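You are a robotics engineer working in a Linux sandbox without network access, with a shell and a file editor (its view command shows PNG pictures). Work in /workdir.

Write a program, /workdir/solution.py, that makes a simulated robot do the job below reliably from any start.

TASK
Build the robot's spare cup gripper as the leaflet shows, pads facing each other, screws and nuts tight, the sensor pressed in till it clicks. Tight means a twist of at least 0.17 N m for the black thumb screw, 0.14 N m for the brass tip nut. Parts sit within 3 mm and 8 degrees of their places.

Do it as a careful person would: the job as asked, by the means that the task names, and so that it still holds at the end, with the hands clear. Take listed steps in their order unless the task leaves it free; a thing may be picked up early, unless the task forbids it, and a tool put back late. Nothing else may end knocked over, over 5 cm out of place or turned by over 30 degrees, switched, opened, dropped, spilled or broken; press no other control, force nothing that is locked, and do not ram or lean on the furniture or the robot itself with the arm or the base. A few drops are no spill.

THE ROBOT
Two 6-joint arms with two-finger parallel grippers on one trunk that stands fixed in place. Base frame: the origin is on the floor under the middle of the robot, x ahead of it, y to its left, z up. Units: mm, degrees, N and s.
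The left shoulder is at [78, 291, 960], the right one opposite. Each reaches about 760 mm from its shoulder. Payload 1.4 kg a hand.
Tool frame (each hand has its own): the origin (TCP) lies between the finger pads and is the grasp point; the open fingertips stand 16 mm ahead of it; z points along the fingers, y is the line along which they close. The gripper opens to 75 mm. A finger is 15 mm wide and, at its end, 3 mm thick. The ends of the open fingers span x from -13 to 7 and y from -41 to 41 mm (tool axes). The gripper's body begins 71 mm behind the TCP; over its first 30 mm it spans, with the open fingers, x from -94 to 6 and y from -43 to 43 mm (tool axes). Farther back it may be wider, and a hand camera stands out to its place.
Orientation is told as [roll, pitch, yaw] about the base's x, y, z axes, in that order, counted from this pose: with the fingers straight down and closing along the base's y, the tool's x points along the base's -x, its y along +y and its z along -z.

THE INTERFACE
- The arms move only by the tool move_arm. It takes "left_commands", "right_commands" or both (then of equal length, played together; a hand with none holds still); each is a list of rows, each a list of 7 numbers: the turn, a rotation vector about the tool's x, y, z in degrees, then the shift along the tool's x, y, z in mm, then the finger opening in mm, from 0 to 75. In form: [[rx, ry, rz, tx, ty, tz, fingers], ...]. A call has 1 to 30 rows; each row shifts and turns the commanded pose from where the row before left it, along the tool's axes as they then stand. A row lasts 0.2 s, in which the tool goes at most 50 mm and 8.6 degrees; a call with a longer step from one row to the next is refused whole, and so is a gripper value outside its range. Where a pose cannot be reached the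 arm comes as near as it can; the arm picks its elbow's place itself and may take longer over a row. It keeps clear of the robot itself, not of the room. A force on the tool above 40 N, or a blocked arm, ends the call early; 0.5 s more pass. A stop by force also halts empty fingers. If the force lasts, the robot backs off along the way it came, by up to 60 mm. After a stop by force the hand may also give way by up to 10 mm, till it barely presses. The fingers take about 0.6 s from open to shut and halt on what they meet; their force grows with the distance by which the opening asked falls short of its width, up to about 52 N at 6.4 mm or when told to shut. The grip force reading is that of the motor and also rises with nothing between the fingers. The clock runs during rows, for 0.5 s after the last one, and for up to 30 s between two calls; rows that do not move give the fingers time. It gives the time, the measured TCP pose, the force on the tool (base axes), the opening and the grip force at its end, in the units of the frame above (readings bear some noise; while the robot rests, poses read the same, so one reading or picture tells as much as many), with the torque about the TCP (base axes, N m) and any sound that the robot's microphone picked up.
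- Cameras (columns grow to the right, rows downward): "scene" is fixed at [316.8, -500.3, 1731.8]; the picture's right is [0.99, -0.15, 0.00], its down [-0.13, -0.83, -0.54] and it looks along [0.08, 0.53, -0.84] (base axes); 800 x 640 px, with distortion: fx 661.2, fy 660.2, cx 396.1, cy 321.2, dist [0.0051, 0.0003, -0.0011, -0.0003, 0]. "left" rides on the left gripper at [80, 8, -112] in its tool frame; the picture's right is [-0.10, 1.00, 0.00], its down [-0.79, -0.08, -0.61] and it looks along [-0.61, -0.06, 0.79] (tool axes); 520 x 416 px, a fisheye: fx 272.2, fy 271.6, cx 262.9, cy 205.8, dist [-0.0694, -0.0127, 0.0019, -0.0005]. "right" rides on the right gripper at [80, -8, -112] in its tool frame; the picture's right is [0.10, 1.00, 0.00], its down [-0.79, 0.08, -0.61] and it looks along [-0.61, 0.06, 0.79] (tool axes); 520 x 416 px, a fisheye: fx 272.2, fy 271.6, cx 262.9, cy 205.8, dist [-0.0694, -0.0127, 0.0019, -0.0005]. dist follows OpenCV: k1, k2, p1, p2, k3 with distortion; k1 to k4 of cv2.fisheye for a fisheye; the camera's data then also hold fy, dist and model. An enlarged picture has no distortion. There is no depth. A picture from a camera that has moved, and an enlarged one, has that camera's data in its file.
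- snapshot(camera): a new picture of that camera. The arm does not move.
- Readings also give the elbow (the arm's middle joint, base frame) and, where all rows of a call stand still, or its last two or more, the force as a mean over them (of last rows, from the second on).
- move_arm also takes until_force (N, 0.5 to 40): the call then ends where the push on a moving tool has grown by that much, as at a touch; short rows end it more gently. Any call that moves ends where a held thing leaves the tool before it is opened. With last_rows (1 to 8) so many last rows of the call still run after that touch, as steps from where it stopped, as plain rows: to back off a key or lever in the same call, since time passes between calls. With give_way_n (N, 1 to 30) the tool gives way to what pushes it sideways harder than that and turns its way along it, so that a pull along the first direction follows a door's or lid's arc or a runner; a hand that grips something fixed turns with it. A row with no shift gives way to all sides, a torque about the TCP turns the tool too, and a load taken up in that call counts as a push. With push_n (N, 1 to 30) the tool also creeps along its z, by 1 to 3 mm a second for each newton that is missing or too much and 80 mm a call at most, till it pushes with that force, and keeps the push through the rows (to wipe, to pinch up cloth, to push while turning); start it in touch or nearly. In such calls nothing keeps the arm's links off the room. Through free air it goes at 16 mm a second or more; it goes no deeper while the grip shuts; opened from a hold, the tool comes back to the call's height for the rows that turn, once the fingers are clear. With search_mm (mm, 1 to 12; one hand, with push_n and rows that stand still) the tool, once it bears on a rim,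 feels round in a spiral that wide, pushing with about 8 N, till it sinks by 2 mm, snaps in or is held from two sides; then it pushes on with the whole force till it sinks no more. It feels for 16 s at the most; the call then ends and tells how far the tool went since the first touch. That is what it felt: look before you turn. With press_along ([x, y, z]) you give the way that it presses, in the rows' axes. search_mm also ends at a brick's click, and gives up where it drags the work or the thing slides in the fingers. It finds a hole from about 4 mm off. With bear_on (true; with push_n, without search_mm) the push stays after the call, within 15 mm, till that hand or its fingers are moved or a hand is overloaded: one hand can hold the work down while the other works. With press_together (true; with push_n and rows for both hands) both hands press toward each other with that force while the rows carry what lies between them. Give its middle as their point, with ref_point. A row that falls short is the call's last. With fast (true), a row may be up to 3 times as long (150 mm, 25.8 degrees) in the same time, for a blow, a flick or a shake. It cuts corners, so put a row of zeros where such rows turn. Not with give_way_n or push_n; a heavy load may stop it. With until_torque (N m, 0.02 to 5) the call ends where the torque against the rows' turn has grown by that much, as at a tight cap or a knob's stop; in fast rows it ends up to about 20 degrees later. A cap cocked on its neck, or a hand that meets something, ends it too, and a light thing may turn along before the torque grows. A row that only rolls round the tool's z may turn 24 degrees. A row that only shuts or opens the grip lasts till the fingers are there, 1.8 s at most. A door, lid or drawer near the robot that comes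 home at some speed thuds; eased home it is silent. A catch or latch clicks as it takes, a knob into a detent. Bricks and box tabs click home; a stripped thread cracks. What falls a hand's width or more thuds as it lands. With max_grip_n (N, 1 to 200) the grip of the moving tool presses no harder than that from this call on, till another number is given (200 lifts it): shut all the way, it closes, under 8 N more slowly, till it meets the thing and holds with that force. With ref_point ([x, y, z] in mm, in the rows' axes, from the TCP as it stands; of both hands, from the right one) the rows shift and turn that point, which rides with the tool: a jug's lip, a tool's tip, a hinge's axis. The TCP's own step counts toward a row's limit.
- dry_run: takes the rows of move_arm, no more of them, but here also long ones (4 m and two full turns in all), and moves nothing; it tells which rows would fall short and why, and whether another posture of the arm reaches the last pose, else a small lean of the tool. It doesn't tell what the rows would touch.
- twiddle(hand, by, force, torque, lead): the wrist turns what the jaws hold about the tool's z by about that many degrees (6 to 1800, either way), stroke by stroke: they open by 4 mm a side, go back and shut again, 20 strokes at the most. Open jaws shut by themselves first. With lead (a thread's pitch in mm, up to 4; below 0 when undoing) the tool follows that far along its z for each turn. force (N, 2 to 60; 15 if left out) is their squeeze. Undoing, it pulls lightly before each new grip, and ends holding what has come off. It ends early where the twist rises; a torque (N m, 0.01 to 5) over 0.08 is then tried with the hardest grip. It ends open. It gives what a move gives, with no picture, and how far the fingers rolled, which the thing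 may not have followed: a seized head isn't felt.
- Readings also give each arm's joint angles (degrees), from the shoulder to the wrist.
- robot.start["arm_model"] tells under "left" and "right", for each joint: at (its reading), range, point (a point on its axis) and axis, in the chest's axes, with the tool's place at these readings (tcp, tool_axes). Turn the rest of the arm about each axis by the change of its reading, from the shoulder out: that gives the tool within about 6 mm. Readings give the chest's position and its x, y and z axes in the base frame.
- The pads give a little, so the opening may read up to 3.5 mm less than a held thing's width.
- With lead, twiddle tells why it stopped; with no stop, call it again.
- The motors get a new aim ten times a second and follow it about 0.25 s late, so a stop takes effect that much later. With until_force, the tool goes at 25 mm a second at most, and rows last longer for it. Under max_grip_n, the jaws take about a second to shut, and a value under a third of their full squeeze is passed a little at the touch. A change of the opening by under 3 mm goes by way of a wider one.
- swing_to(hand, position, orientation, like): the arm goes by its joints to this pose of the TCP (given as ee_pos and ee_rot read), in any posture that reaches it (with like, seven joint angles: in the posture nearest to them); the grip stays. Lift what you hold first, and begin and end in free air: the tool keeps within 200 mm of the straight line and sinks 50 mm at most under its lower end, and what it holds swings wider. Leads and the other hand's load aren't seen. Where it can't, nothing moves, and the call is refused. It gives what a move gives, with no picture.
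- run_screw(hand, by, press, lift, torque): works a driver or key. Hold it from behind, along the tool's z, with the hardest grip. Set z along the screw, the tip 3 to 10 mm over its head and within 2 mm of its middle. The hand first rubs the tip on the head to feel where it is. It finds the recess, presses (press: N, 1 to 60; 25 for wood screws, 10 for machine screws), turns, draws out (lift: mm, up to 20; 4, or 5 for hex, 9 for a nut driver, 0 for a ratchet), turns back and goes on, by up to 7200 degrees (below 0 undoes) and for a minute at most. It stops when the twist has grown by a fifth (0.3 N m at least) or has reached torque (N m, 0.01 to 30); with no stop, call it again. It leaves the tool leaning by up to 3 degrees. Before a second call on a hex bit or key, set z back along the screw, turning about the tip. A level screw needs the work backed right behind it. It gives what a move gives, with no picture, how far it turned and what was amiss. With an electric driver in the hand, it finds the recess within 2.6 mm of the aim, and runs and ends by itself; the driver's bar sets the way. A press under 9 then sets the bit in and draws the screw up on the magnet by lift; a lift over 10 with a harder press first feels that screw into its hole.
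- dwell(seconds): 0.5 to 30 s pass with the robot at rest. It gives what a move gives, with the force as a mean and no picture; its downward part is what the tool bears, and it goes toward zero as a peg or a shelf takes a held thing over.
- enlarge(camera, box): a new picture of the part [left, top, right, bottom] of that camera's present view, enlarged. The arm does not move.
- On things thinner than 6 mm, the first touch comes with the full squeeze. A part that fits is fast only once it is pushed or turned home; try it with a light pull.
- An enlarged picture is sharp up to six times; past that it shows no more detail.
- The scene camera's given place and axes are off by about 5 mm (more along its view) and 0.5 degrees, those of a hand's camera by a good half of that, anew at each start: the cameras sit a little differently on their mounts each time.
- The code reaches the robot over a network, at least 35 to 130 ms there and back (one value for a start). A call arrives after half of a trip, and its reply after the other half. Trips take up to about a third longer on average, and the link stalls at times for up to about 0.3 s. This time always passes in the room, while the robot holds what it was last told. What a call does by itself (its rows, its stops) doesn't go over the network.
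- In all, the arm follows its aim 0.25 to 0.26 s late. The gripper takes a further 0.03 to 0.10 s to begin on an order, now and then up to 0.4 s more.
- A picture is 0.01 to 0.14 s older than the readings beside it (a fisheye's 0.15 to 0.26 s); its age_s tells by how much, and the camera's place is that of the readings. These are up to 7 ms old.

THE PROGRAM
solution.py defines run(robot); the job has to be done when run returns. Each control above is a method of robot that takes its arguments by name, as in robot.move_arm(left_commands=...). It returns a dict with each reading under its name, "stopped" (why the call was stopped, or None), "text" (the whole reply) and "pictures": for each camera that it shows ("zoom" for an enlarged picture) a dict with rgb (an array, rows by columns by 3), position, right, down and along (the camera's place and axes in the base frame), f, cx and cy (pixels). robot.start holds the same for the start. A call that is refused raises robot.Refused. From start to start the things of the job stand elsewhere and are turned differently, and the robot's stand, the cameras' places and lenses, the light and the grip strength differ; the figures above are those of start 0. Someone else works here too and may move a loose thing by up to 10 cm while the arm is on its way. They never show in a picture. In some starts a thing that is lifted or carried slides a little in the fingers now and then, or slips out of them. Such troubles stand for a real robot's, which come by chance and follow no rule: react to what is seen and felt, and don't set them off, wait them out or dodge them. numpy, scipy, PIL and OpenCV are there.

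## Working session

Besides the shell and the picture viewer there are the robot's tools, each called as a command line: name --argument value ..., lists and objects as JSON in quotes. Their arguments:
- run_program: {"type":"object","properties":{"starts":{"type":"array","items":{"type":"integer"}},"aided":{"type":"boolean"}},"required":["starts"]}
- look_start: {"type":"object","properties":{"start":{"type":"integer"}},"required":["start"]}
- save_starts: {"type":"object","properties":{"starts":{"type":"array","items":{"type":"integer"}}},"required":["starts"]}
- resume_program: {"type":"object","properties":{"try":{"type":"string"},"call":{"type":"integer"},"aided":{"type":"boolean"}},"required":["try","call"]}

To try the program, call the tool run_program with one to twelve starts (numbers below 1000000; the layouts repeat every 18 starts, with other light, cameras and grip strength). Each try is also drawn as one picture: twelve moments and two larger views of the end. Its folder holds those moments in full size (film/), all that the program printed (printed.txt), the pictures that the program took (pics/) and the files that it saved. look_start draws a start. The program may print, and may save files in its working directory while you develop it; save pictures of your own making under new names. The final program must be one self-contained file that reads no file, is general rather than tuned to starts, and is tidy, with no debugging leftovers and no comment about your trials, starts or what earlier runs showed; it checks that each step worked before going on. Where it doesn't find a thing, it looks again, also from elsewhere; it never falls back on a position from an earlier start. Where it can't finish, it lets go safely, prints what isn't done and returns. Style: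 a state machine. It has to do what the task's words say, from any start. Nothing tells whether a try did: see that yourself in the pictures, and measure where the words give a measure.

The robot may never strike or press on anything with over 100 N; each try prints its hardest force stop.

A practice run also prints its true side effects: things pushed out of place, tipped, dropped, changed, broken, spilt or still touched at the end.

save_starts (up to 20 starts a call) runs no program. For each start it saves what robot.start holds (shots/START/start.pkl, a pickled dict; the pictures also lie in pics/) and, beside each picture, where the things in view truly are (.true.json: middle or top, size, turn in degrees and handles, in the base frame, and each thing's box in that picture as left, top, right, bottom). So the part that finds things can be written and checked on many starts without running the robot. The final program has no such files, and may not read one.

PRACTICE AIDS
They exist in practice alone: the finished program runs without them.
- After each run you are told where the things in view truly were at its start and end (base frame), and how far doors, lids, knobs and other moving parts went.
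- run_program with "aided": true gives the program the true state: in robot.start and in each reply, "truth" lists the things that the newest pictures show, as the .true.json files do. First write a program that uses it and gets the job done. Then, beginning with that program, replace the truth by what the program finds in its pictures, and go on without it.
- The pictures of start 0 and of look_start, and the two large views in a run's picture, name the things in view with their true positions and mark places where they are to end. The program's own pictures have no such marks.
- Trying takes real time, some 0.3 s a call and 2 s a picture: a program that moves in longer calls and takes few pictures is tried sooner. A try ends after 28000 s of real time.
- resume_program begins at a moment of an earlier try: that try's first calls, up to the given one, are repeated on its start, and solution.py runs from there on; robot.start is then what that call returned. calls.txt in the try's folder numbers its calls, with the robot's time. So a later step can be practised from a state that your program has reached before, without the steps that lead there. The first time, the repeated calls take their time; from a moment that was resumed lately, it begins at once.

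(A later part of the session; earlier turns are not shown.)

```bash
cd /workdir; cat src/m7_cell.py; cat dev/harness.py
```

```text
from m6_arm import *
def log(*a): pass


# ----------------------------------------------------------------------------
# The work cell: what stands where. Everything is told relative to the housing as it was first found.
# ----------------------------------------------------------------------------

FREE = np.array([30.0, 30, 30, 10, 10, 10])
BENCH = rect(-570, 560, -300, 190)


class Part:
    """One part of the kit. hole: its place in the board, if it stands in a hole there. sway: how unsure its tilt is."""

    def __init__(self, kind, frame, score, hole=None, sway=0.4):
        self.kind, self.frame, self.score, self.hole, self.sway = kind, frame, score, hole, sway
        self.seat, self.outlook = None, 0.0

    def centre(self):
        return apply(self.frame, self.kind.shape.ball()[0])

    def corners(self):
        return apply(self.frame, self.kind.shape.corners())


@functools.lru_cache(None)
def platform_shape(margin=0):
    shape = Shape("platform")
    shape.block(rect(-110, 150 + margin, -420 - margin, 420 + margin), 800 - margin, 848 + margin)
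    shape.block(circle(30 + margin, -40, count=8), 848, 1500)
    for y in (-300, 300):
        shape.block(circle(38 + margin, 60, y, 12), 848, 1000)
    return shape


def perched(kind, perches):
    """How a part may lie on the mouth of its seat: turned, or for the cover, rocked about the line of its dowels."""
    turned = [spin(angle, -0.2 * angle, yaw) for angle, yaw in grid(span(28, 4), (-1.5, 0, 1.5))] if kind is COVER else [spin(z=angle) for angle in span(24, 8)]
    return [perch @ turn_on_it for perch in perches for turn_on_it in turned]


class Cell:
    def __init__(self, robot):
        self.robot = robot
        self.arms = [Arm(self, side) for side in ("left", "right")]
        self.lens = robot.start["pictures"]["scene"]
        self.eye = camera_of(self.lens)
        self.housing = None
        self.fixtures = {"platform": (platform_shape(), np.eye(4))}
        self.parts, self.lost, self.doubted = [], [], []
        self.working = None
        self.clicked = False

    def call(self, name, **arguments):
        reply = getattr(self.robot, name)(**arguments)
        for arm in self.arms:
            if arm.side + "_ee_pos" in reply:
                arm.read(reply)
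        for sound in re.findall("snap|click|pop", " ".join(re.findall("heard.*", reply["text"].lower()))):
            self.clicked = sound != "pop"
        return reply

    def add(self, part):
        if part.kind is BOARD:
            self.fixtures["board"] = BOARD.shape, part.frame
            self.parts += [Part(DOWEL, part.frame @ hole, 0.6, hole) for hole in DOWEL_HOLES]
            return
        if part.kind is COVER:
            self.fixtures.setdefault("cradle", (CRADLE, part.frame))
        self.parts.append(part)

    def lose(self, part):
        self.parts.remove(part)
        self.lost.append(part)

    def doubt(self, part):
        """Forget what may have been taken for a part in error, and don't take it for one again."""
        self.parts.remove(part)
        self.doubted.append(part)

    def believes(self, part):
        return not any(other.kind is part.kind and norm(other.centre() - part.centre()) < 15 for other in self.doubted)

    def prune(self):
        """Where more of a kind have been seen than the kit holds, forget those that show least clearly now."""
        for kind in KINDS:
            for part in self.loose(kind) * (self.lacking(kind) < 0):
                found = self.fit_resting(kind, [part.frame], self.scene_view(part.corners(), 20), 6.0, part)
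                if found.count > 40 and found.score < 0.4:
                    part.score = found.score
            while self.lacking(kind) < 0:
                self.parts.remove(min(self.loose(kind), key=lambda part: part.score))

    def area(self, x0, x1):
        return apply(self.housing, grid((x0, x1), (-220, 190), (-HOUSING_HEIGHT, -20)))

    def loose(self, kind=None):
        held = [arm.held for arm in self.arms]
        return [part for part in self.parts if kind in (None, part.kind) and not part.seat and part not in held]

    def lacking(self, kind):
        return kind.count - sum(part.kind is kind for part in self.parts)

    def wanted(self):
        return [kind for kind in KINDS if self.lacking(kind) > 0]

    def standing(self, *left_out):
        """The shape and pose of everything that is not in a hand."""
        left_out += tuple(arm.held for arm in self.arms)
        return list(self.fixtures.values()) + [(part.kind.shape, part.frame) for part in self.parts if part not in left_out]

    def room(self, solids, enough, *left_out, floor=True):
        """The room round some solids, as far as it is less than enough. From itself the robot keeps wide open jaws off."""
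        room, things = enough, self.standing(*left_out)
        centres = np.array([apply(frame, shape.ball()[0]) for shape, frame in things])
        radii = np.array([shape.ball()[1] for shape, _ in things])
        for shape, frame in solids:
            if floor:
                room = min(room, apply(frame, shape.corners())[:, 2].min() - TABLE)
            room = min(room, clearance(jaws_shape(75) if shape.name == "jaws" else shape, frame, platform_shape(14), np.eye(4), max(room, 1.0)))
            centre, radius = shape.ball()
            for k in np.flatnonzero(norm(centres - apply(frame, centre)) < radii + radius + room):
                room = min(room, clearance(shape, frame, *things[k], max(room, 1.0)))
        return room

    def blockers(self, *left_out):
        held = [(arm.held.kind.shape, arm.tool() @ arm.grasp, 1.5) for arm in self.arms if arm.held and arm.held not in left_out]
        return held + [(shape, frame, 0.0) for shape, frame in self.standing(*left_out)]

    def scene_view(self, points=None, margin=8.0):
        box = [0, 0, *np.shape(self.lens["rgb"])[1::-1]]
        if points is not None:
            local = apply(inv(self.eye), points)
            local = np.vstack([local + corner for corner in grid((-margin, margin), (-margin, margin), (0,))])
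            box = box_round(self.lens, local, np.array(box[2:]) / 6)
        picture = self.call("enlarge", camera="scene", box=box)["pictures"]["zoom"]
        screens = [(shape, inv(self.eye) @ frame, grow + 1) for arm in self.arms for shape, frame, grow in arm.blockers()]
        return View(picture, self.eye, screens)

    def ledges(self):
        """The faces of the work that a fallen part may lie on: a frame on each, and its half sizes."""
        covered = any(part.seat and part.kind is COVER for part in self.parts)
        faces = ([(6, (114, 28))] if covered else [(-9.75, (78, 19.5)), (0, (114, 28))]) + [(-61, (89, 59))]
        return [(self.housing @ flat(z=z), half) for z, half in faces] * bool(self.lost)

    def footing(self, kind, spot_at):
        """The topmost place for a thing of this kind to stand on, given where it would be at each height."""
        sizes = {"board": (16, (125, 60))} if kind is not COVER else {"board": (16, (125, 60)), "cradle": (0, (40, 30))}
        faces = [(self.fixtures[name][1] @ flat(z=top), half) for name, (top, half) in sizes.items() if name in self.fixtures]
        for frame, half in self.ledges() + faces:
            if (np.abs(apply(inv(frame), spot_at(frame[2, 3]))[:2]) < half).all():
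                return spot_at(frame[2, 3])
        return spot_at(TABLE + (12 if kind is COVER and "cradle" not in self.fixtures else 0))

    def fit_resting(self, kind, frames, view, reach, *left_out, sway=0.4):
        """Fit a part that rests on something level, near one of these poses."""
        slack = slack_about(frames[0], pose(apply(frames[0], kind.shape.ball()[0])), (5, 5, 0.5, sway, sway, 10))
        return search([view], [(kind.shape, np.eye(4))], frames, reach, slack, self.blockers(*left_out), keep=min(len(frames), 3))

    # Keeping the arms apart

    def parking(self, arm):
        """The folded posture in which an arm hides least of the table from the scene camera."""
        table = np.vstack([grid(span(550, 50), span(160, 40), (-HOUSING_HEIGHT,)), grid(span(120, 10), span(30, 15), (0, 80))])
        table, choices = apply(self.housing, table), []
        for heading in (-10, -35, -60, -85, -110):
            joints = Arm.FOLDED + (heading, 0, 0, 0, 0, 0)
            solids = arm.solids(arm.tool_at(joints)) + [(arm.links(joints), np.eye(4))]
            share = np.any([hidden(table, self.eye[:3, 3], *solid) for solid in solids], 0).mean()
            choices.append((share + abs(heading + 40) * 1e-4, joints))
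        return min(choices, key=lambda choice: choice[0])[1]

    def strain(self, arm, tools, rise):
        """How badly an arm works at each of these tool poses, and up to so far above them."""
        raised_tools = tools.copy()
        raised_tools[:, 2, 3] += rise
        (joints, spare), (_, spare_above) = arm.chain.inverse(tools), arm.chain.inverse(raised_tools)
        lean = np.degrees(np.arccos(np.clip(-tools[:, 2, 2], -1, 1)))
        sight = np.degrees(np.arcsin(tools[:, 2, :3] @ unit(arm.mount[:3, 3])))
        cost = ((np.maximum(78 - joints[:, 2], 0) / 18) ** 2 + (lean / 45) ** 2 + (np.maximum(35 - sight, 0) / 20) ** 2
                + (np.maximum(20 - np.minimum(spare, spare_above + 4), 0) / 8) ** 2 + (joints[:, 5] / 200) ** 2
                + 1.5 * arm.wariness(tools))
        other = self.arms[self.arms[0] is arm]
        apart = norm((tools[:, :3, 3] - other.chain.forward(other.parked)[0][:3, 3])[:, :2])
        return np.where((spare > 7) & (spare_above > 3) & (apart > 190), cost, np.inf)

    def park(self, arm, aside=0.0):
        joints = np.r_[np.clip(arm.parked[0] + aside, -120, 0), arm.parked[1:]]
        if np.abs(joints - arm.joints).max() > 5:
            arm.swing(joints)
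        arm.trim = np.eye(4)
        self.working = None

    def make_way(self, arm):
        if self.working not in (None, arm):
            self.park(self.working)
        self.working = arm

    # Finding the housing, and the cameras from it

    def housing_guesses(self, view):
        """Places where a picture shows a bright rim round a dark pocket."""
        xs, ys, pitch = np.arange(-100, 950, 3.0), np.arange(-850, 850, 3.0), 3.0
        plan, inside = plan_view(view, flat(z=TABLE + HOUSING_HEIGHT), xs, ys)
        tone = np.log(plan.min(2) + 15).astype(np.float32)
        stencil, guesses = grid(span(120, pitch), span(120, pitch), (0,)), []
        for yaw in range(0, 180, 4):
            x, y = np.abs(apply(flat(yaw=-yaw), stencil)[:, :2]).T.reshape(2, 81, 81)
            rim, pocket = (x < 112) & (y < 27) & ((x > 79) | (y > 20)), (x < 74) & (y < 15)
            light, dark = (cv2.filter2D(tone, -1, (mask / mask.sum()).astype(np.float32)) for mask in (rim, pocket))
            uneven = cv2.filter2D(tone ** 2, -1, (rim / rim.sum()).astype(np.float32)) - light ** 2
            match = (light - dark - np.sqrt(np.abs(uneven))) * inside
            row, column = np.unravel_index(match.argmax(), match.shape)
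            guesses.append((match.max(), flat(xs[row], ys[column], TABLE + HOUSING_HEIGHT, yaw)))
        guesses.sort(key=lambda guess: -guess[0])
        apart = []
        for _, frame in guesses:
            if all(gap(frame, other)[0] > 60 for other in apart):
                apart.append(frame)
        return apart[:3]

    def find_housing(self):
        group = [(HOUSING, np.eye(4))]
        for guess in self.housing_guesses(self.scene_view()):
            view = self.scene_view(apply(guess, HOUSING.corners()), 15)
            found = search([view], group, [guess @ flat(yaw=yaw) for yaw in (-2, 0, 2)], 12, (12, 12, 8, 1, 1, 3))
            if found.score > 0.55 and found.count > 150:
                level = flat(*found.frame[:2, 3], TABLE + HOUSING_HEIGHT, yaw_of(found.frame))
                self.eye = level @ inv(fit([view], group, found.frame, FREE, reaches=(3,)).frame) @ self.eye
                self.housing = level @ flat(yaw=180 * (level[:2, 1] @ level[:2, 3] > 0))
                self.fixtures["housing"] = HOUSING, self.housing
                return True
        return False

    def find_leaflet(self):
        view, group = self.scene_view(), [(LEAFLET, np.eye(4))]
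        frames = [self.housing @ flat(x, y, -HOUSING_HEIGHT, yaw) for x, y, yaw in grid(span(240, 80), (-200, -280), span(24, 3))]
        found = search([view], group, frames, 45, (30, 30, 3, 0.5, 0.5, 4), self.blockers(), keep=3)
        if found.score > 0.5:
            self.fixtures["leaflet"] = LEAFLET, found.frame
        return found.score > 0.5

    def sight_work(self, arm, views, reach=5.0):
        """Find the hand camera from the housing in its pictures. Returns whether that worked."""
        firm = [part for part in self.parts if part.seat and part.kind is COVER]
        group = [(HOUSING, np.eye(4))] + [(part.kind.shape, inv(self.housing) @ part.frame) for part in firm]
        blockers = [blocker for blocker in self.blockers(*firm) if blocker[0] is not HOUSING]
        camera = views[0].camera
        carried = carry_step(inv(self.housing) @ camera)
        stiffness = np.linalg.inv(carried @ arm.calibration.uncertainty(arm.joints) @ carried.T * 2)
        frames = [self.housing @ flat(yaw=yaw) for yaw in span(reach / 8, 3)] if reach > 16 else [self.housing]
        found = search(views, group, frames, reach, stiffness, blockers, level=False, keep=1 + 2 * (reach > 16))
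        if found.score < 0.5 or found.count < 40:
            return False
        seen_from = self.housing @ inv(found.frame) @ camera
        carried = carry_step(inv(camera) @ found.frame)
        arm.calibration.learn(arm.joints, seen_from, carried @ np.linalg.inv(found.information + stiffness / 50) @ carried.T)
        arm.trim = seen_from @ inv(arm.calibration.camera(arm.joints))
        for view in views:
            view.camera = seen_from
        return True

    def sight_tower(self, rack, views):
        """Find a rack anew, with all that it carries: it can slide in the housing, and rock a little."""
        tower = [part for part in self.parts if part.seat and part.seat.root() is rack]
        firm = [part for part in tower if part.kind not in (PAD, NUT)]
        before, guided = rack.part.frame, rack.home(self.housing)
        group = [(part.kind.shape, inv(before) @ part.frame) for part in firm]
        steps = grid(span(7, 0.35), (-0.3, 0.3), (0,), span(1.5, 0.375), (0,), (0,))
        found = search_along(views, group, guided @ flat((inv(guided) @ before)[0, 3]), steps,
                             (8, 0.5, 0.3, 0.7, 0.6, 0.7), self.blockers(*firm))
        if found.score > 0.35:
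            for part in tower:
                part.frame = found.frame @ inv(before) @ part.frame
        for part in firm:
            if part.kind is not RACK:
                nominal = part.kind.nearest(part.seat.frame(self.housing), part.frame)
                found = fit(views, [(part.kind.shape, np.eye(4))], part.frame, (0.3, 0.3, 0.2, 0.3, 0.3, 3),
                            self.blockers(part), (6, 3), nominal)
                part.frame = found.frame if found.score > 0.4 and gap(found.frame, nominal)[0] < 1.2 else nominal
        for part in tower:
            if part.kind is PAD:
                part.frame = part.seat.frame(self.housing)

    def sight_seat(self, arm, seat, points, reach=2.0):
        """Measure anew where a hand and a seat are. Returns the views, which show these points too."""
        along = np.clip(seat.home(np.eye(4))[0, 3], -80, 80)
        wider = np.vstack([apply(self.housing, grid((along - 36, along + 36), (-28, 28), (0,))), points])
        views = [arm.view(wider, reach + 2), self.scene_view(wider)]
        if not self.sight_work(arm, views[:1], reach + 3):
            self.sight_work(arm, views[:1], 15)
        if not views[0].inside(views[0].project(points)).all() and seat.kind is not COVER:
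            views.insert(0, arm.view(points, reach + 12))
        if seat.root().kind is RACK and seat.root().part:
            self.sight_tower(seat.root(), views)
        return views

    def sight_seated(self, arm, seat, part):
        """Look along a seat's axis for a part that is not held. Returns the best match."""
        views = self.sight_seat(arm, seat, apply(seat.frame(self.housing), part.kind.shape.corners()) + UP * 4, 4.0)
        slides = span(5, 0.5) if part.kind is RACK else (0,)
        tilts = span(4, 0.5) if part.kind is COVER else (0,)
        steps = grid(slides, (0,), np.arange(-1, min(seat.entries[-1], 16) + 2, 0.4), (0,), tilts, (0,))
        slack = np.maximum((0.6, 0.6, 0, 1, 1, 2), np.ptp(steps, axis=0))
        return search_along(views, [(part.kind.shape, np.eye(4))], seat.frame(self.housing), steps, slack, self.blockers(part))

    def sight_perched(self, arm, seat, part):
        """Look for a part that has fallen onto the mouth of its seat. Returns the best match."""
        perches = [shifted(seat.frame(self.housing), UP * entry) for entry in seat.entries]
        views = self.sight_seat(arm, seat, np.vstack([apply(perch, part.kind.shape.corners()) for perch in perches]), 6.0)
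        return search(views, [(part.kind.shape, np.eye(4))], perched(part.kind, perches), 6, (4, 3, 3, 4, 4, 5), self.blockers(part), keep=5)

    def look_at(self, arm, seat):
        """Bring a hand's camera to where it has a free, slanting view of a seat and leaves one to the scene camera."""
        spot = apply(seat.home(self.housing), UP * (seat.kind.height - 2))
        tools, joints = arm.viewpoints(spot, (250, 320), (4, 16))
        eyes = (tools @ arm.mount)[:, :3, 3]
        for k in np.argsort(np.abs(unit(eyes - spot)[:, 2] - 0.7) + norm(joints - arm.joints) / 300)[:200]:
            screened = any(hidden(spot[None], eyes[k], *thing, 3)[0] for thing in self.standing(*self.loose(seat.kind)))
            if not screened and self.room(arm.solids(tools[k]), 25) >= 25:
                arm.travel(tools[k], within=0)
                break
        return arm

    def look_down_on(self, spot):
        """Bring a hand's camera over a spot; returns that arm, or None."""
        for arm in sorted(self.arms, key=lambda arm: norm(spot - arm.chain.base)):
            tools, joints = arm.viewpoints(spot, (330, 400, 480), (4, 16))
            steep = unit((tools @ arm.mount)[:, :3, 3] - spot)[:, 2] - 0.001 * np.abs(joints - Chain.SQUARE)[:, 4:].sum(1)
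            for k in np.argsort(-steep)[:40]:
                if steep[k] > 0.55 and tools[k, 2, 3] > TABLE + 140 and self.room(arm.solids(tools[k], 75), 35) >= 35:
                    self.calibrate(arm)
                    arm.travel(tools[k], Arm.WIDEST, 0)
                    return arm
        return None

    def calibrate(self, arm):
        """Look at the housing from all round, and at the arm's own fingers, unless that has been done."""
        if arm.calibrated:
            return
        target = self.housing[:3, 3]
        tools, joints = arm.viewpoints(target, (280, 360, 450, 560), (4, 16))
        eyes = (tools @ arm.mount)[:, :3, 3] - target
        usable = (tools[:, 2, 3] > TABLE + 165) & (unit(eyes)[:, 2] > 0.42)
        tools, joints, far = tools[usable], joints[usable], norm(eyes[usable])
        novelty, chosen = np.full(len(tools), 90.0), []
        while len(chosen) < 7 and novelty.max() > 0:
            best = np.argmax(novelty * np.maximum(1.6 - far / 500, 0.1))
            if self.room(arm.solids(tools[best]), 60) >= 60:
                chosen.append(joints[best])
                novelty = np.minimum(novelty, norm((joints - joints[best]) * (2, 1.5, 1, 1, 1, 0.6)))
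            novelty[best] = 0
        finger_views = []
        while chosen:
            arm.trim = np.eye(4)
            arm.swing(chosen.pop(int(np.argmin([norm(choice - arm.joints) for choice in chosen]))), 50)
            reach = (70, 45, 30, 25)[min(len(arm.calibration.sightings), 3)]
            self.sight_work(arm, [arm.view(apply(self.housing, HOUSING.corners()), reach * 0.7)], reach)
            if len(chosen) % 2:
                finger_views.append(arm.view(apply(arm.tool(), grid((6,), (-36, 36), (-25, 18)))))
                finger_views[-1].camera, finger_views[-1].screens = arm.mount, ()
        found = search(finger_views, [(jaws_shape(50), np.eye(4))], [np.eye(4)], 9, (3, 3, 3, 0.25, 0.25, 0.25), level=False, keep=3)
        if len(arm.calibration.sightings) < 4 or found.score < 0.4:
            raise Setback("the %s hand's camera could not be calibrated" % arm.side)
        arm.mount = inv(found.frame) @ arm.mount
        arm.calibrated = True
"""Dev-only logging round the program: wraps robot calls and fits."""
import sys,os,time,pickle,inspect
os.environ.setdefault('OMP_NUM_THREADS','1')
import numpy as np,cv2
np.set_printoptions(precision=2,suppress=True,linewidth=200)
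LOG=None; S=dict(n=0,clock=0,pic=0,t0=time.time(),depth=0)
def log(*a):
    global LOG
    if LOG is None: LOG=open('log.txt','w')
    print('%4d %6.1f'%(S['n'],S['clock']),*a,file=LOG,flush=True)
def caller(k=2,n=3):
    out=[]; f=sys._getframe(k)
    while f and len(out)<n:
        nm=f.f_code.co_name
        if nm not in('call','play','w','<listcomp>','<genexpr>','<lambda>','run','slide','shift','call2','sw2','steer'): out.append(nm)
        f=f.f_back
    return '<'.join(out)
class Spy:
    def __init__(s,robot): s._r=robot; s.start=robot.start; s.Refused=robot.Refused; s.last=robot.start
    def __getattr__(s,name):
        fn=getattr(s._r,name)
        def w(**kw):
            S['n']+=1
            try: r=fn(**kw)
            except s.Refused as e: log('REFUSED',name,e); raise
            S['clock']=r.get('clock',S['clock']); s.last=r
            if name in('enlarge','snapshot'):
                S['pic']+=1
                for p in r['pictures'].values(): p['n']=S['n']; p['cam']=kw['camera']
                return r
            h=kw.get('hand') or ('left' if 'left_commands' in kw else 'right')
            extra=[l for l in r['text'].split('\n') if l and not l.startswith(('left_','right_','chest','clock')) and 'joints allow' not in l]
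            o={k:v for k,v in kw.items() if 'commands' not in k}
            log(' ',h[0],name if name!='move_arm' else len(kw[h+'_commands']),caller(2,2),np.array(r[h+'_ee_pos']),'F',np.array(r[h+'_force']),'T',np.array(r[h+'_wrist_torque']),'op',r[h+'_opening'],r[h+'_gripper_force'],o or '',' | '.join(extra))
            return r
        return w
def install(M,save=True):
    """M: list of modules sharing the names."""
    m0=M[0]; init=m0.View.__init__
    def vinit(self,picture,*a,**k): init(self,picture,*a,**k); self.n=picture.get('n',0); self.cam=picture.get('cam','?')
    m0.View.__init__=vinit
    def wrapfit(fn,name):
        sig=inspect.signature(fn)
        def w(*a,**k):
            S['depth']+=1; t=time.time()
            try: F=fn(*a,**k)
            finally: S['depth']-=1
            if S['depth']==0 and not S.get('quiet'):
                b=sig.bind(*a,**k); b.apply_defaults(); A=b.arguments; fr=A['frame'] if 'frame' in A else min(A['frames'],key=lambda f:m0.gap(f,F.frame)[1])
                nm=A['group'][0][0].name; d=np.r_[F.frame[:3,3]-fr[:3,3],m0.turn_of(F.frame[:3,:3]@fr[:3,:3].T)]
                log('   fit',nm,caller(2,2),[(v.cam[0],v.n) for v in A['views']],'score %.2f n %d'%(F.score,F.count),'d',d,'%.2fs'%(time.time()-t))
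                if save:
                    rec=dict(name=nm,who=caller(2,3),views=[dict(n=v.n,cam=v.cam,camera=v.camera,f=v.f,centre=v.centre,screens=[(s.name,p,g,s.blocks if s.name in('arm','jaws') else None) for s,p,g in v.screens],px=m0.Outline(v,A['group'],F.frame,A['blockers'],6).pixels(F.frame).astype(np.float32)) for v in A['views']],group=[(s.name,p) for s,p in A['group']],frame=F.frame,start=fr,slack=A.get('slack',A.get('stiffness')),score=F.score,info=F.information,blockers=[(s.name,p,g) for s,p,g in A['blockers']])
                    with open('fits.pkl','ab') as f: pickle.dump(rec,f)
            return F
        return w
    for name in('fit','search','search_in_depth'):
        w=wrapfit(getattr(m0,name),name)
        for m in M:
            if hasattr(m,name): setattr(m,name,w)
def mods():
    import glob,importlib
    d=S.get('src','/workdir/src'); sys.path.insert(0,d)
    return [importlib.import_module(os.path.basename(f)[:-3]) for f in sorted(glob.glob(d+'/m*.py'))][::-1]

def drive(robot,resume=None,stop=None,hook=None,prepare=None):
    """Run the job with logging and checkpoints. resume: run folder whose checkpoint at this clock is loaded."""
    import glob,traceback
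    import faulthandler; faulthandler.dump_traceback_later(S.get('limit',4300),exit=True,file=open('hang.txt','w'))
    M=mods(); install(M); m=M[0]; spy=Spy(robot)
    for x in M: x.log=log; x.print=lambda *a: log('PRINT',*a)
    cv2.setNumThreads(1)
    fixed={'robot':spy}
    for k in m.KINDS+[m.BOARD]: fixed['k'+k.name]=k; fixed['s'+k.name]=k.shape
    for s in (m.HOUSING,m.CRADLE,m.LEAFLET): fixed['s'+s.name]=s
    ids={id(v):k for k,v in fixed.items()}
    class P(pickle.Pickler):
        def persistent_id(s,o): return ids.get(id(o))
    class U(pickle.Unpickler):
        def persistent_load(s,k): return fixed[k]
    def enter(job,state):
        h=job.handling; nm=state.__name__; kind=h.kind.name if h and nm not in('choose','take_stock') else ''
        log('STATE',nm,kind,'real %.0f cpu %.0f'%(time.time()-S['t0'],time.process_time()))
        for lens in [job.cell.lens]+[a.lens for a in job.cell.arms]: lens['rgb']=np.zeros(np.shape(lens['rgb'])[:2]+(0,))
        with open('ck_%d_%.1f.pkl'%(S['n'],S['clock']),'wb') as f: P(f).dump((job,nm,S['n']))
        if stop and stop(job,nm,kind): return None
        return state()
    m.Job.enter=enter; state=None
    QF=open('q.txt','w'); call=m.Cell.call; sw=m.Cell.sight_work
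    def call2(cell,name,**k):
        r=call(cell,name,**k)
        for a in cell.arms:
            if a.side+'_commands' in k: print('m',S['n'],a.side,*a.chain.inverse(a.reading)[0][0].round(3),*a.chain.inverse(a.aim)[0][0].round(3),*a.force,*a.torque,file=QF,flush=True)
        return r
    def sw2(cell,arm,views,*a):
        ok=sw(cell,arm,views,*a)
        if ok: print('s',S['n'],arm.side,*arm.chain.inverse(arm.reading)[0][0].round(3),*arm.chain.inverse(arm.tool())[0][0].round(3),*(arm.tool()-arm.reading)[:3,3].round(2),file=QF,flush=True)
        return ok
    m.Cell.call=call2; m.Cell.sight_work=sw2
    if robot.start.get('clock',1)>0:
        job,nm,S['n']=U(open(glob.glob('/workdir/runs/%s/ck_%d_*.pkl'%resume)[0],'rb')).load(); state=getattr(job,nm); upgrade(job,m)
        for a in job.cell.arms:
            if a.side+'_ee_pos' in robot.start: a.read(robot.start)
    else: job=m.Job(spy)
    if prepare: state=prepare(job,m) or state
    try: hook(job,m) if hook else job.run(state)
    except Exception: log(traceback.format_exc()); print(traceback.format_exc()[-600:])
    print('seated',sum(bool(s.part) for st in job.steps for s in st),'real %.0f cpu %.0f'%(time.time()-S['t0'],time.process_time()))

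def droppy(job,m,p,kinds,window=(2,8)):
    """Dev only: let go of the held part on the way, to exercise the recovery."""
    rng=np.random.default_rng(int(abs(job.cell.eye[0,3])*1000)); close=m.Handling.close; call=m.Cell.call; done={}
    def close2(h,astray):
        ok=close(h,astray); S['drop']=None; key=(h.kind.name,sum(bool(s.part) for s in job.seats))
        if ok and not h.retakes and h.kind.name.split()[-1] in kinds and key not in done and rng.random()<p:
            S['drop']=S['clock']+rng.uniform(*window); done[key]=1
        return ok
    def call2(cell,name,**k):
        h=job.handling; key=h and h.arm.side+'_commands'
        if S.get('drop') and key in k and h.arm.held and 'until_force' not in k:
            i=max(int((S['drop']-S['clock'])/0.2),0); w=min(h.hold.width+8,75)
            if i<len(k[key]) and i<24:
                S['drop']=None; rows=[list(r) for r in k[key][:i+3]]
                for r in rows[i:]: r[6]=w
                k[key]=rows+[[0]*6+[w]]*2+[[0]*7]*2
                r=dict(call(cell,name,**k)); r['stopped']='the held thing left the tool'; h.arm.asked=0.0
                t=call(cell,'snapshot',camera='scene').get('truth',[]); H=m.inv(cell.housing)
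                log('NOTE DROP',h.kind.name.split()[-1],m.apply(H,h.held_frame()[:3,3]).round().astype(int))
                log('TRUTH',[x for x in t if h.kind.name.split()[-1] in str(x)])
                return r
        return call(cell,name,**k)
    m.Handling.close=close2; m.Cell.call=call2

def upgrade(job,m):
    c=job.cell; c.__dict__.setdefault('lost',[m.Part(m.DOWEL,c.fixtures['board'][1],0)]); c.__dict__.setdefault('doubted',[]); job.__dict__.setdefault('searches',0)
    for p in c.parts:
        if not hasattr(p,'hole'):
            p.hole=None
            for x,y in [(100,30),(50,30)]*(p.kind is m.DOWEL and not p.seat):
                f=c.fixtures['board'][1]@m.flat(x,y,6)
                if m.gap(f,p.frame)[0]<6 and m.tilt_of(p.frame)<20: p.hole=m.flat(x,y,6); p.frame=f
    if job.handling: job.handling.move.__dict__.setdefault('access',m.ROOMY); job.handling.__dict__.setdefault('veer',np.zeros(2)); job.handling.__dict__.setdefault('fallen',False)
    for p in c.parts+c.lost+c.doubted+[h.part for h in [job.handling] if h]: p.__dict__.setdefault('sway',0.4)
```

```bash
cd /workdir; cat src/m8_finder.py; cat dev/t4.py; cat dev/ed.py
```

```text
from m7_cell import *


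# ----------------------------------------------------------------------------
# Finding loose things: patches of odd colour on the bench, matched first by silhouette, then by edges
# ----------------------------------------------------------------------------

DEBUG=0
def paint(mask, shape, pixels):
    """Fill in the silhouette of a shape, given the pixels of its corners."""
    pixels, first = np.clip(pixels * 8, -1e5, 1e5).round().astype(np.int32), 0
    for points, _ in shape.blocks:
        cv2.fillConvexPoly(mask, cv2.convexHull(pixels[first:first + len(points)]), 1, shift=3)
        first += len(points)
    return mask


def widened(mask, reach):
    size = 2 * int(np.ceil(reach)) + 1
    return cv2.dilate(mask.astype(np.uint8), cv2.getStructuringElement(cv2.MORPH_ELLIPSE, (size, size))) > 0


class Scan:
    """Where a view shows something on the bench that no known thing accounts for."""

    def __init__(self, cell, view, spot):
        self.cell, self.view = cell, view
        self.scale = min(1.0, view.mm_per_pixel(spot) / 0.7)
        self.mm = view.mm_per_pixel(spot) / self.scale
        small = cv2.resize(view.tone, None, fx=self.scale, fy=self.scale, interpolation=cv2.INTER_AREA)
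        red, green, blue = np.log(cv2.GaussianBlur(small, (0, 0), 0.6) + 4).transpose(2, 0, 1)
        colours = np.dstack([red - green, green - blue, green])
        self.size = green.shape
        self.pixels = self.enlarged(np.indices(self.size)[::-1].transpose(1, 2, 0))
        ground = apply(inv(cell.housing), view.at_height(self.pixels, TABLE))[..., :2]
        self.open = ((ground > BENCH.min(0)) & (ground < BENCH.max(0))).all(-1)
        board = np.zeros(self.size, bool)
        for shape, frame, _ in cell.blockers() + [(s, view.camera @ place, g) for s, place, g in view.screens]:
            if shape is BOARD.shape:
                board = self.silhouette(shape, frame)
            else:
                self.cover(shape, frame)
        bare = colours[self.open & ~board] if (self.open & ~board).any() else colours[0]
        colours -= np.median(bare[bare[:, 2] < np.percentile(bare[:, 2], 25) + 0.4], axis=0)
        wood = np.median(colours[board], axis=0)[:2] if board.any() else np.ones(2)
        woody = np.clip(colours[..., :2] @ wood / (wood @ wood), 0, 1.3) * widened(board, 5 / self.mm)
        self.odd = np.clip((norm(colours[..., :2] - woody[..., None] * wood) - 0.11) / 0.05, -1, 1)
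        self.hue, self.tone = np.degrees(np.arctan2(colours[..., 1], colours[..., 0])), colours[..., 2]
        if "board" not in cell.fixtures:
            self.odd = np.maximum(self.odd, np.clip((self.tone - 0.45) / 0.1, -1, 1))
        for face in filter(np.any, [self.bare_face(*ledge) for ledge in cell.ledges()]):
            strays = np.abs(colours[face] - np.median(colours[face], axis=0))
            unlike = norm(strays / np.maximum(5 * np.median(strays, axis=0), (0.16, 0.16, 0.42)))
            self.odd[face], self.open[face] = np.clip((unlike - 1) / 0.3, -1, 1), True

    def bare_face(self, frame, half):
        """The mask of what shows of a ledge, less its holes and bolts."""
        bodies = [(shape, place) for shape, place in self.cell.standing() if shape in (HOUSING, COVER.shape)]
        spots = self.view.at_height(self.pixels, frame[2, 3] + 0.5)
        face = (np.abs(apply(inv(frame), spots)[..., :2]) < half).all(-1)
        face[face] = np.any([shape.distance(apply(inv(place), spots[face] - UP * 2)) < 0 for shape, place in bodies], 0)
        face[face] = self.view.shows(spots[face], self.cell.blockers())
        marred = (~face).astype(np.uint8)
        for hole in [apply(place, path) for shape, place in bodies for path in shape.paths if np.ptp(path, axis=0).max() < 40]:
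            if abs(hole[0, 2] - frame[2, 3]) < 2:
                cv2.fillConvexPoly(marred, self.project(hole).clip(-1e4, 1e4).round().astype(np.int32), 1)
        return ~widened(marred, 2 / self.mm)

    def enlarged(self, pixels):
        return (pixels + 0.5) / self.scale - 0.5

    def project(self, points):
        return (self.view.project(points) + 0.5) * self.scale - 0.5

    def silhouette(self, shape, frame):
        return paint(np.zeros(self.size, np.uint8), shape, self.project(apply(frame, shape.corners()))) > 0

    def cover(self, shape, frame):
        self.open &= ~widened(self.silhouette(shape, frame), (4 if shape.ball()[1] > 100 else 2) / self.mm)

    def patches(self):
        """Masks of the unexplained patches, the largest first."""
        odd = cv2.morphologyEx((self.open & (self.odd > 0.5)).astype(np.uint8), cv2.MORPH_OPEN, np.ones((2, 2)))
        count, labels = cv2.connectedComponents(widened(odd, 2 / self.mm).astype(np.uint8))
        areas = np.bincount(labels[odd > 0], minlength=count) * self.mm ** 2
        return [(labels == k) & (odd > 0) for k in np.argsort(-areas) if areas[k] > 45]

    def extent(self, patch):
        """Points round whatever makes a patch."""
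        pixels = self.enlarged(cv2.convexHull(cv2.findNonZero(patch.astype(np.uint8))).reshape(-1, 2))
        return self.view.at_height(pixels, TABLE + 10)

    def evidence(self, kind, where=...):
        """From 1 where a pixel has the colour of this kind to -1 where it shows bare table."""
        hue, stray, darkest, lightest = kind.colour
        odd, tone = self.odd[where], self.tone[where]
        likely = (np.abs(wrap(self.hue[where] - hue)) < stray) & (tone > darkest) & (tone < lightest)
        dark = np.clip(-tone / 0.4 - 0.7, 0, 1.5 if kind.colour is BLACK else 1)
        plain = odd * (1 - dark) * (0.4 if kind.colour is STEEL else 1)
        return (np.where(odd > 0, odd * likely, plain) * self.open[where]).astype(np.float32)

    def suggests(self, kind, patch):
        """Whether enough of a patch has the colour of a kind."""
        area = (self.evidence(kind, patch) > 0).sum()
        return area > 0.2 * patch.sum() and area * self.mm ** 2 > 0.05 * kind.shape.ball()[1] ** 2

    def guesses(self, kind, patch, rests):
        """For each of these ways for a kind to lie: how much of a patch it accounts for, and its likeliest poses."""
        evidence = self.evidence(kind)
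        rows, columns = np.nonzero(patch & (evidence > 0))
        centre, radius = kind.shape.ball()
        middle = np.array([columns.mean(), rows.mean()])
        coarse = max(1.0, radius / self.mm / 32)
        half = int(1.25 * radius / self.mm / coarse)
        reach = int(min(0.7 * radius / self.mm + 0.2 * max(np.ptp(rows), np.ptp(columns)), 80 / self.mm) / coarse)
        window = cv2.warpAffine(cv2.GaussianBlur(evidence, (0, 0), 0.4 * coarse),
                                np.c_[np.eye(2) / coarse, half + reach - middle / coarse], (2 * (half + reach) + 1,) * 2)
        for rest in rests:
            height, matches = apply(rest, centre)[2], []
            footing = self.footing(middle, height, kind)
            for yaw in kind.yaws(rest, 15 / max(1, radius // 28, kind.turns // 2)):
                pixels = (self.project(apply(flat(*footing, yaw) @ rest, kind.shape.corners())) - middle) / coarse + half
                template = paint(np.zeros((2 * half + 1,) * 2, np.float32), kind.shape, pixels)
                _, match, _, shift = cv2.minMaxLoc(cv2.matchTemplate(window, template, cv2.TM_CCORR))
                if match > 0.2 * template.sum():
                    matches.append((match * coarse ** 2, yaw, middle + np.subtract(shift, reach) * coarse))
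            matches.sort(key=lambda entry: -entry[0])
            if matches:
                yield matches[0][0], kind, [flat(*self.footing(pixel, height, kind), yaw) @ rest
                                            for match, yaw, pixel in matches[:12] if match > 0.85 * matches[0][0]]

    def footing(self, pixel, height, kind):
        """Where a thing stands whose middle shows at this pixel, so high over its foot."""
        return self.cell.footing(kind, lambda z: self.view.at_height(self.enlarged(pixel), z + height) - UP * height)

    def identify(self, patch, kinds):
        """The part that makes a patch, or None. One that has fallen may lean on something."""
        kinds = [kind for kind in kinds if self.suggests(kind, patch)]
        part = self.likeliest([guess for kind in kinds for guess in self.guesses(kind, patch, [rest for rest, _ in kind.rests])], 0.4)
        for kind in {lost.kind for lost in self.cell.lost[-1:]} & set(kinds):
            if not part or part.score < 0.55:
                guesses = sorted(self.guesses(kind, patch, kind.leanings), key=lambda guess: -guess[0])
                leaning = self.likeliest(guesses[:14], 10.0)
                if leaning and leaning.score > (part.score if part else 0.4) + 0.08:
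                    return leaning
        return part

    def likeliest(self, guesses, sway):
        """The part that the edges speak for most among these guesses, or None."""
        best, merit = None, 0.0
        for match, kind, frames in guesses:
            if all(match > (0.85 if other is kind else 0.55) * rival for rival, other, _ in guesses):
                found = self.cell.fit_resting(kind, frames, self.view, 5.0, sway=sway)
                found.score -= 0.07 * (tilt_of(found.frame) > 20)
                part, worth = Part(kind, found.frame, found.score, sway=sway), found.evidence() * match
                if DEBUG: print(kind.name,round(match),round(tilt_of(found.frame)),round(yaw_of(found.frame)),round(found.score,2),found.count,round(worth))
                if found.score > 0.4 and found.count > 19 and worth > merit and self.cell.believes(part):
                    best, merit = part, worth
        return best

    def parts(self, kinds, extent):
        """Add to the cell the parts that show within these points, and return them."""
        wanted = np.zeros(self.size, np.uint8)
        cv2.fillConvexPoly(wanted, cv2.convexHull(self.project(extent).round().astype(np.int32)), 1)
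        found = []
        for _ in range(12):
            patch = next((patch & self.open for patch in self.patches() if wanted[patch].mean() > 0.3), None)
            if patch is None:
                break
            if part := self.identify(patch, kinds):
                found.append(part)
                self.cell.add(part)
                self.cover(part.kind.shape, part.frame)
            if self.open[patch].mean() > 0.9:
                self.open &= ~widened(patch, 1)
        return found


def survey(cell, look, area, kinds):
    """Look at an area, then closely at each odd patch in it, and add what is recognised to the cell."""
    wide = Scan(cell, look(area), area.mean(0))
    for patch in wide.patches():
        if (patch & wide.open).sum() * wide.mm ** 2 < 45 or not any(wide.suggests(kind, patch) for kind in kinds):
            continue
        extent = wide.extent(patch)
        close = Scan(cell, look(extent, 35), extent.mean(0))
        for part in close.parts(kinds, extent):
            wide.cover(part.kind.shape, part.frame)


def find_standing_dowel(cell, places, reach):
    """An upright dowel mirrors what is round it and shows only by its edges. places: each a pose and its hole in the board."""
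    for frame, hole in places:
        if cell.lacking(DOWEL) > 0:
            found = cell.fit_resting(DOWEL, [frame], cell.scene_view(apply(frame, DOWEL.shape.corners()), reach), reach)
            part = Part(DOWEL, found.frame if hole is None else frame, found.score, hole)
            if found.score > 0.42 and cell.believes(part) and cell.room([(DOWEL.shape, shifted(part.frame, UP * 12))], 1) >= 1:
                cell.add(part)


def survey_bench(cell):
    """Look over the whole bench with the scene camera, for the parts that are unaccounted for."""
    if "board" not in cell.fixtures:
        survey(cell, cell.scene_view, cell.area(-560, 560), [BOARD, COVER])
    if "board" in cell.fixtures:
        find_standing_dowel(cell, [(cell.fixtures["board"][1] @ hole, hole) for hole in DOWEL_HOLES], 2.0)
    kinds = cell.wanted()
    for x in (-380, 0, 380) * bool(kinds):
        survey(cell, cell.scene_view, cell.area(x - 200, x + 200), kinds)
    for part in [part for part in cell.lost if part.kind is DOWEL][-1:]:
        spots = part.centre() + grid((0, -60, 60), (0, -60, 60), (0,))
        find_standing_dowel(cell, [(pose(cell.footing(DOWEL, lambda z: np.r_[spot[:2], z])), None) for spot in spots], 35.0)
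    cell.prune()
from off import *
from t1 import noplan
import time
if not sys.argv[2:]: pass
print({k.name:[(round(m.tilt_of(r)),round(t)) for r,t in k.rests] for k in m.KINDS})
for s in sys.argv[1:]:
    a=s; n=noplan(a)[0]; job,nm,R=load(a,n); c=job.cell; seats=job.open_steps()[0]; K=seats[0].kind
    if not c.loose(K):
        r=max([r for r in fits(rundir(a)) if r['name']==K.name and 'identify' in r['who'] and n<r['views'][0]['n']<=noplan(a)[1]],key=lambda r:r['score']); c.parts.append(m.Part(K,r['frame'],r['score']))
    t=time.time(); mv=m.plan(c,seats); p=c.loose(K)[0]
    print(s,K.name,m.apply(m.inv(c.housing),p.centre()).round(),round(m.tilt_of(p.frame)),mv and (mv.arm.side,round(mv.cost,1),bool(mv.seat),[round(180-m.tilt_of(f@mv.hold.tool)) for f in (mv.start,mv.end)]),'pick',m.Planner(c,[p],seats).easiest_pick(),'%.1fs'%(time.time()-t))
    if not mv:
        P=m.Planner(c,[p],seats); E=np.vstack(P.edges[:2]); print('edges',len(E)); out=[]
        for _,node,al,cost,_ in E[::max(1,len(E)//400)]:
            h=P.holds[int(node)//2]; tool=P.places[0]@K.alike[int(al)]@h.tool
            rs=[min(c.room([(m.jaws_shape(h.width+12),m.shifted(tool,m.UP*r))],8,p,floor=False),c.room([(m.wrist_shape(),m.shifted(tool,m.UP*r))],13,p)-5) for r in (0,12,30,55)]
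            out.append((round(min(rs[:2]),1),np.round(rs,1).tolist(),round(180-m.tilt_of(tool)),round(cost,1),h.fits))
        print(*sorted(out)[-5:],sep='\n')
import glob
def path(k): return glob.glob('/workdir/src/%s*.py'%k)[0]
def edit(k,*pairs):
    p=path(k); s=open(p).read()
    for a,b in zip(pairs[::2],pairs[1::2]):
        assert s.count(a)==1,(p,a,s.count(a))
        s=s.replace(a,b)
    open(p,'w').write(s)
def redef(k,name,text):
    """Replace the def called name (first match) by text."""
    import re
    p=path(k); L=open(p).read().split('\n')
    i=[n for n,l in enumerate(L) if re.match(r'\s*(def|class) %s\\b'.replace('\\\\','\\')%name,l)][0]; ind=len(L[i])-len(L[i].lstrip()); j=i+1
    while j<len(L) and (not L[j].strip() or len(L[j])-len(L[j].lstrip())>ind): j+=1
    while not L[j-1].strip(): j-=1
    if not text: j+=1
    L[i:j]=text.strip('\n').split('\n') if text else []
    open(p,'w').write('\n'.join(L))
```

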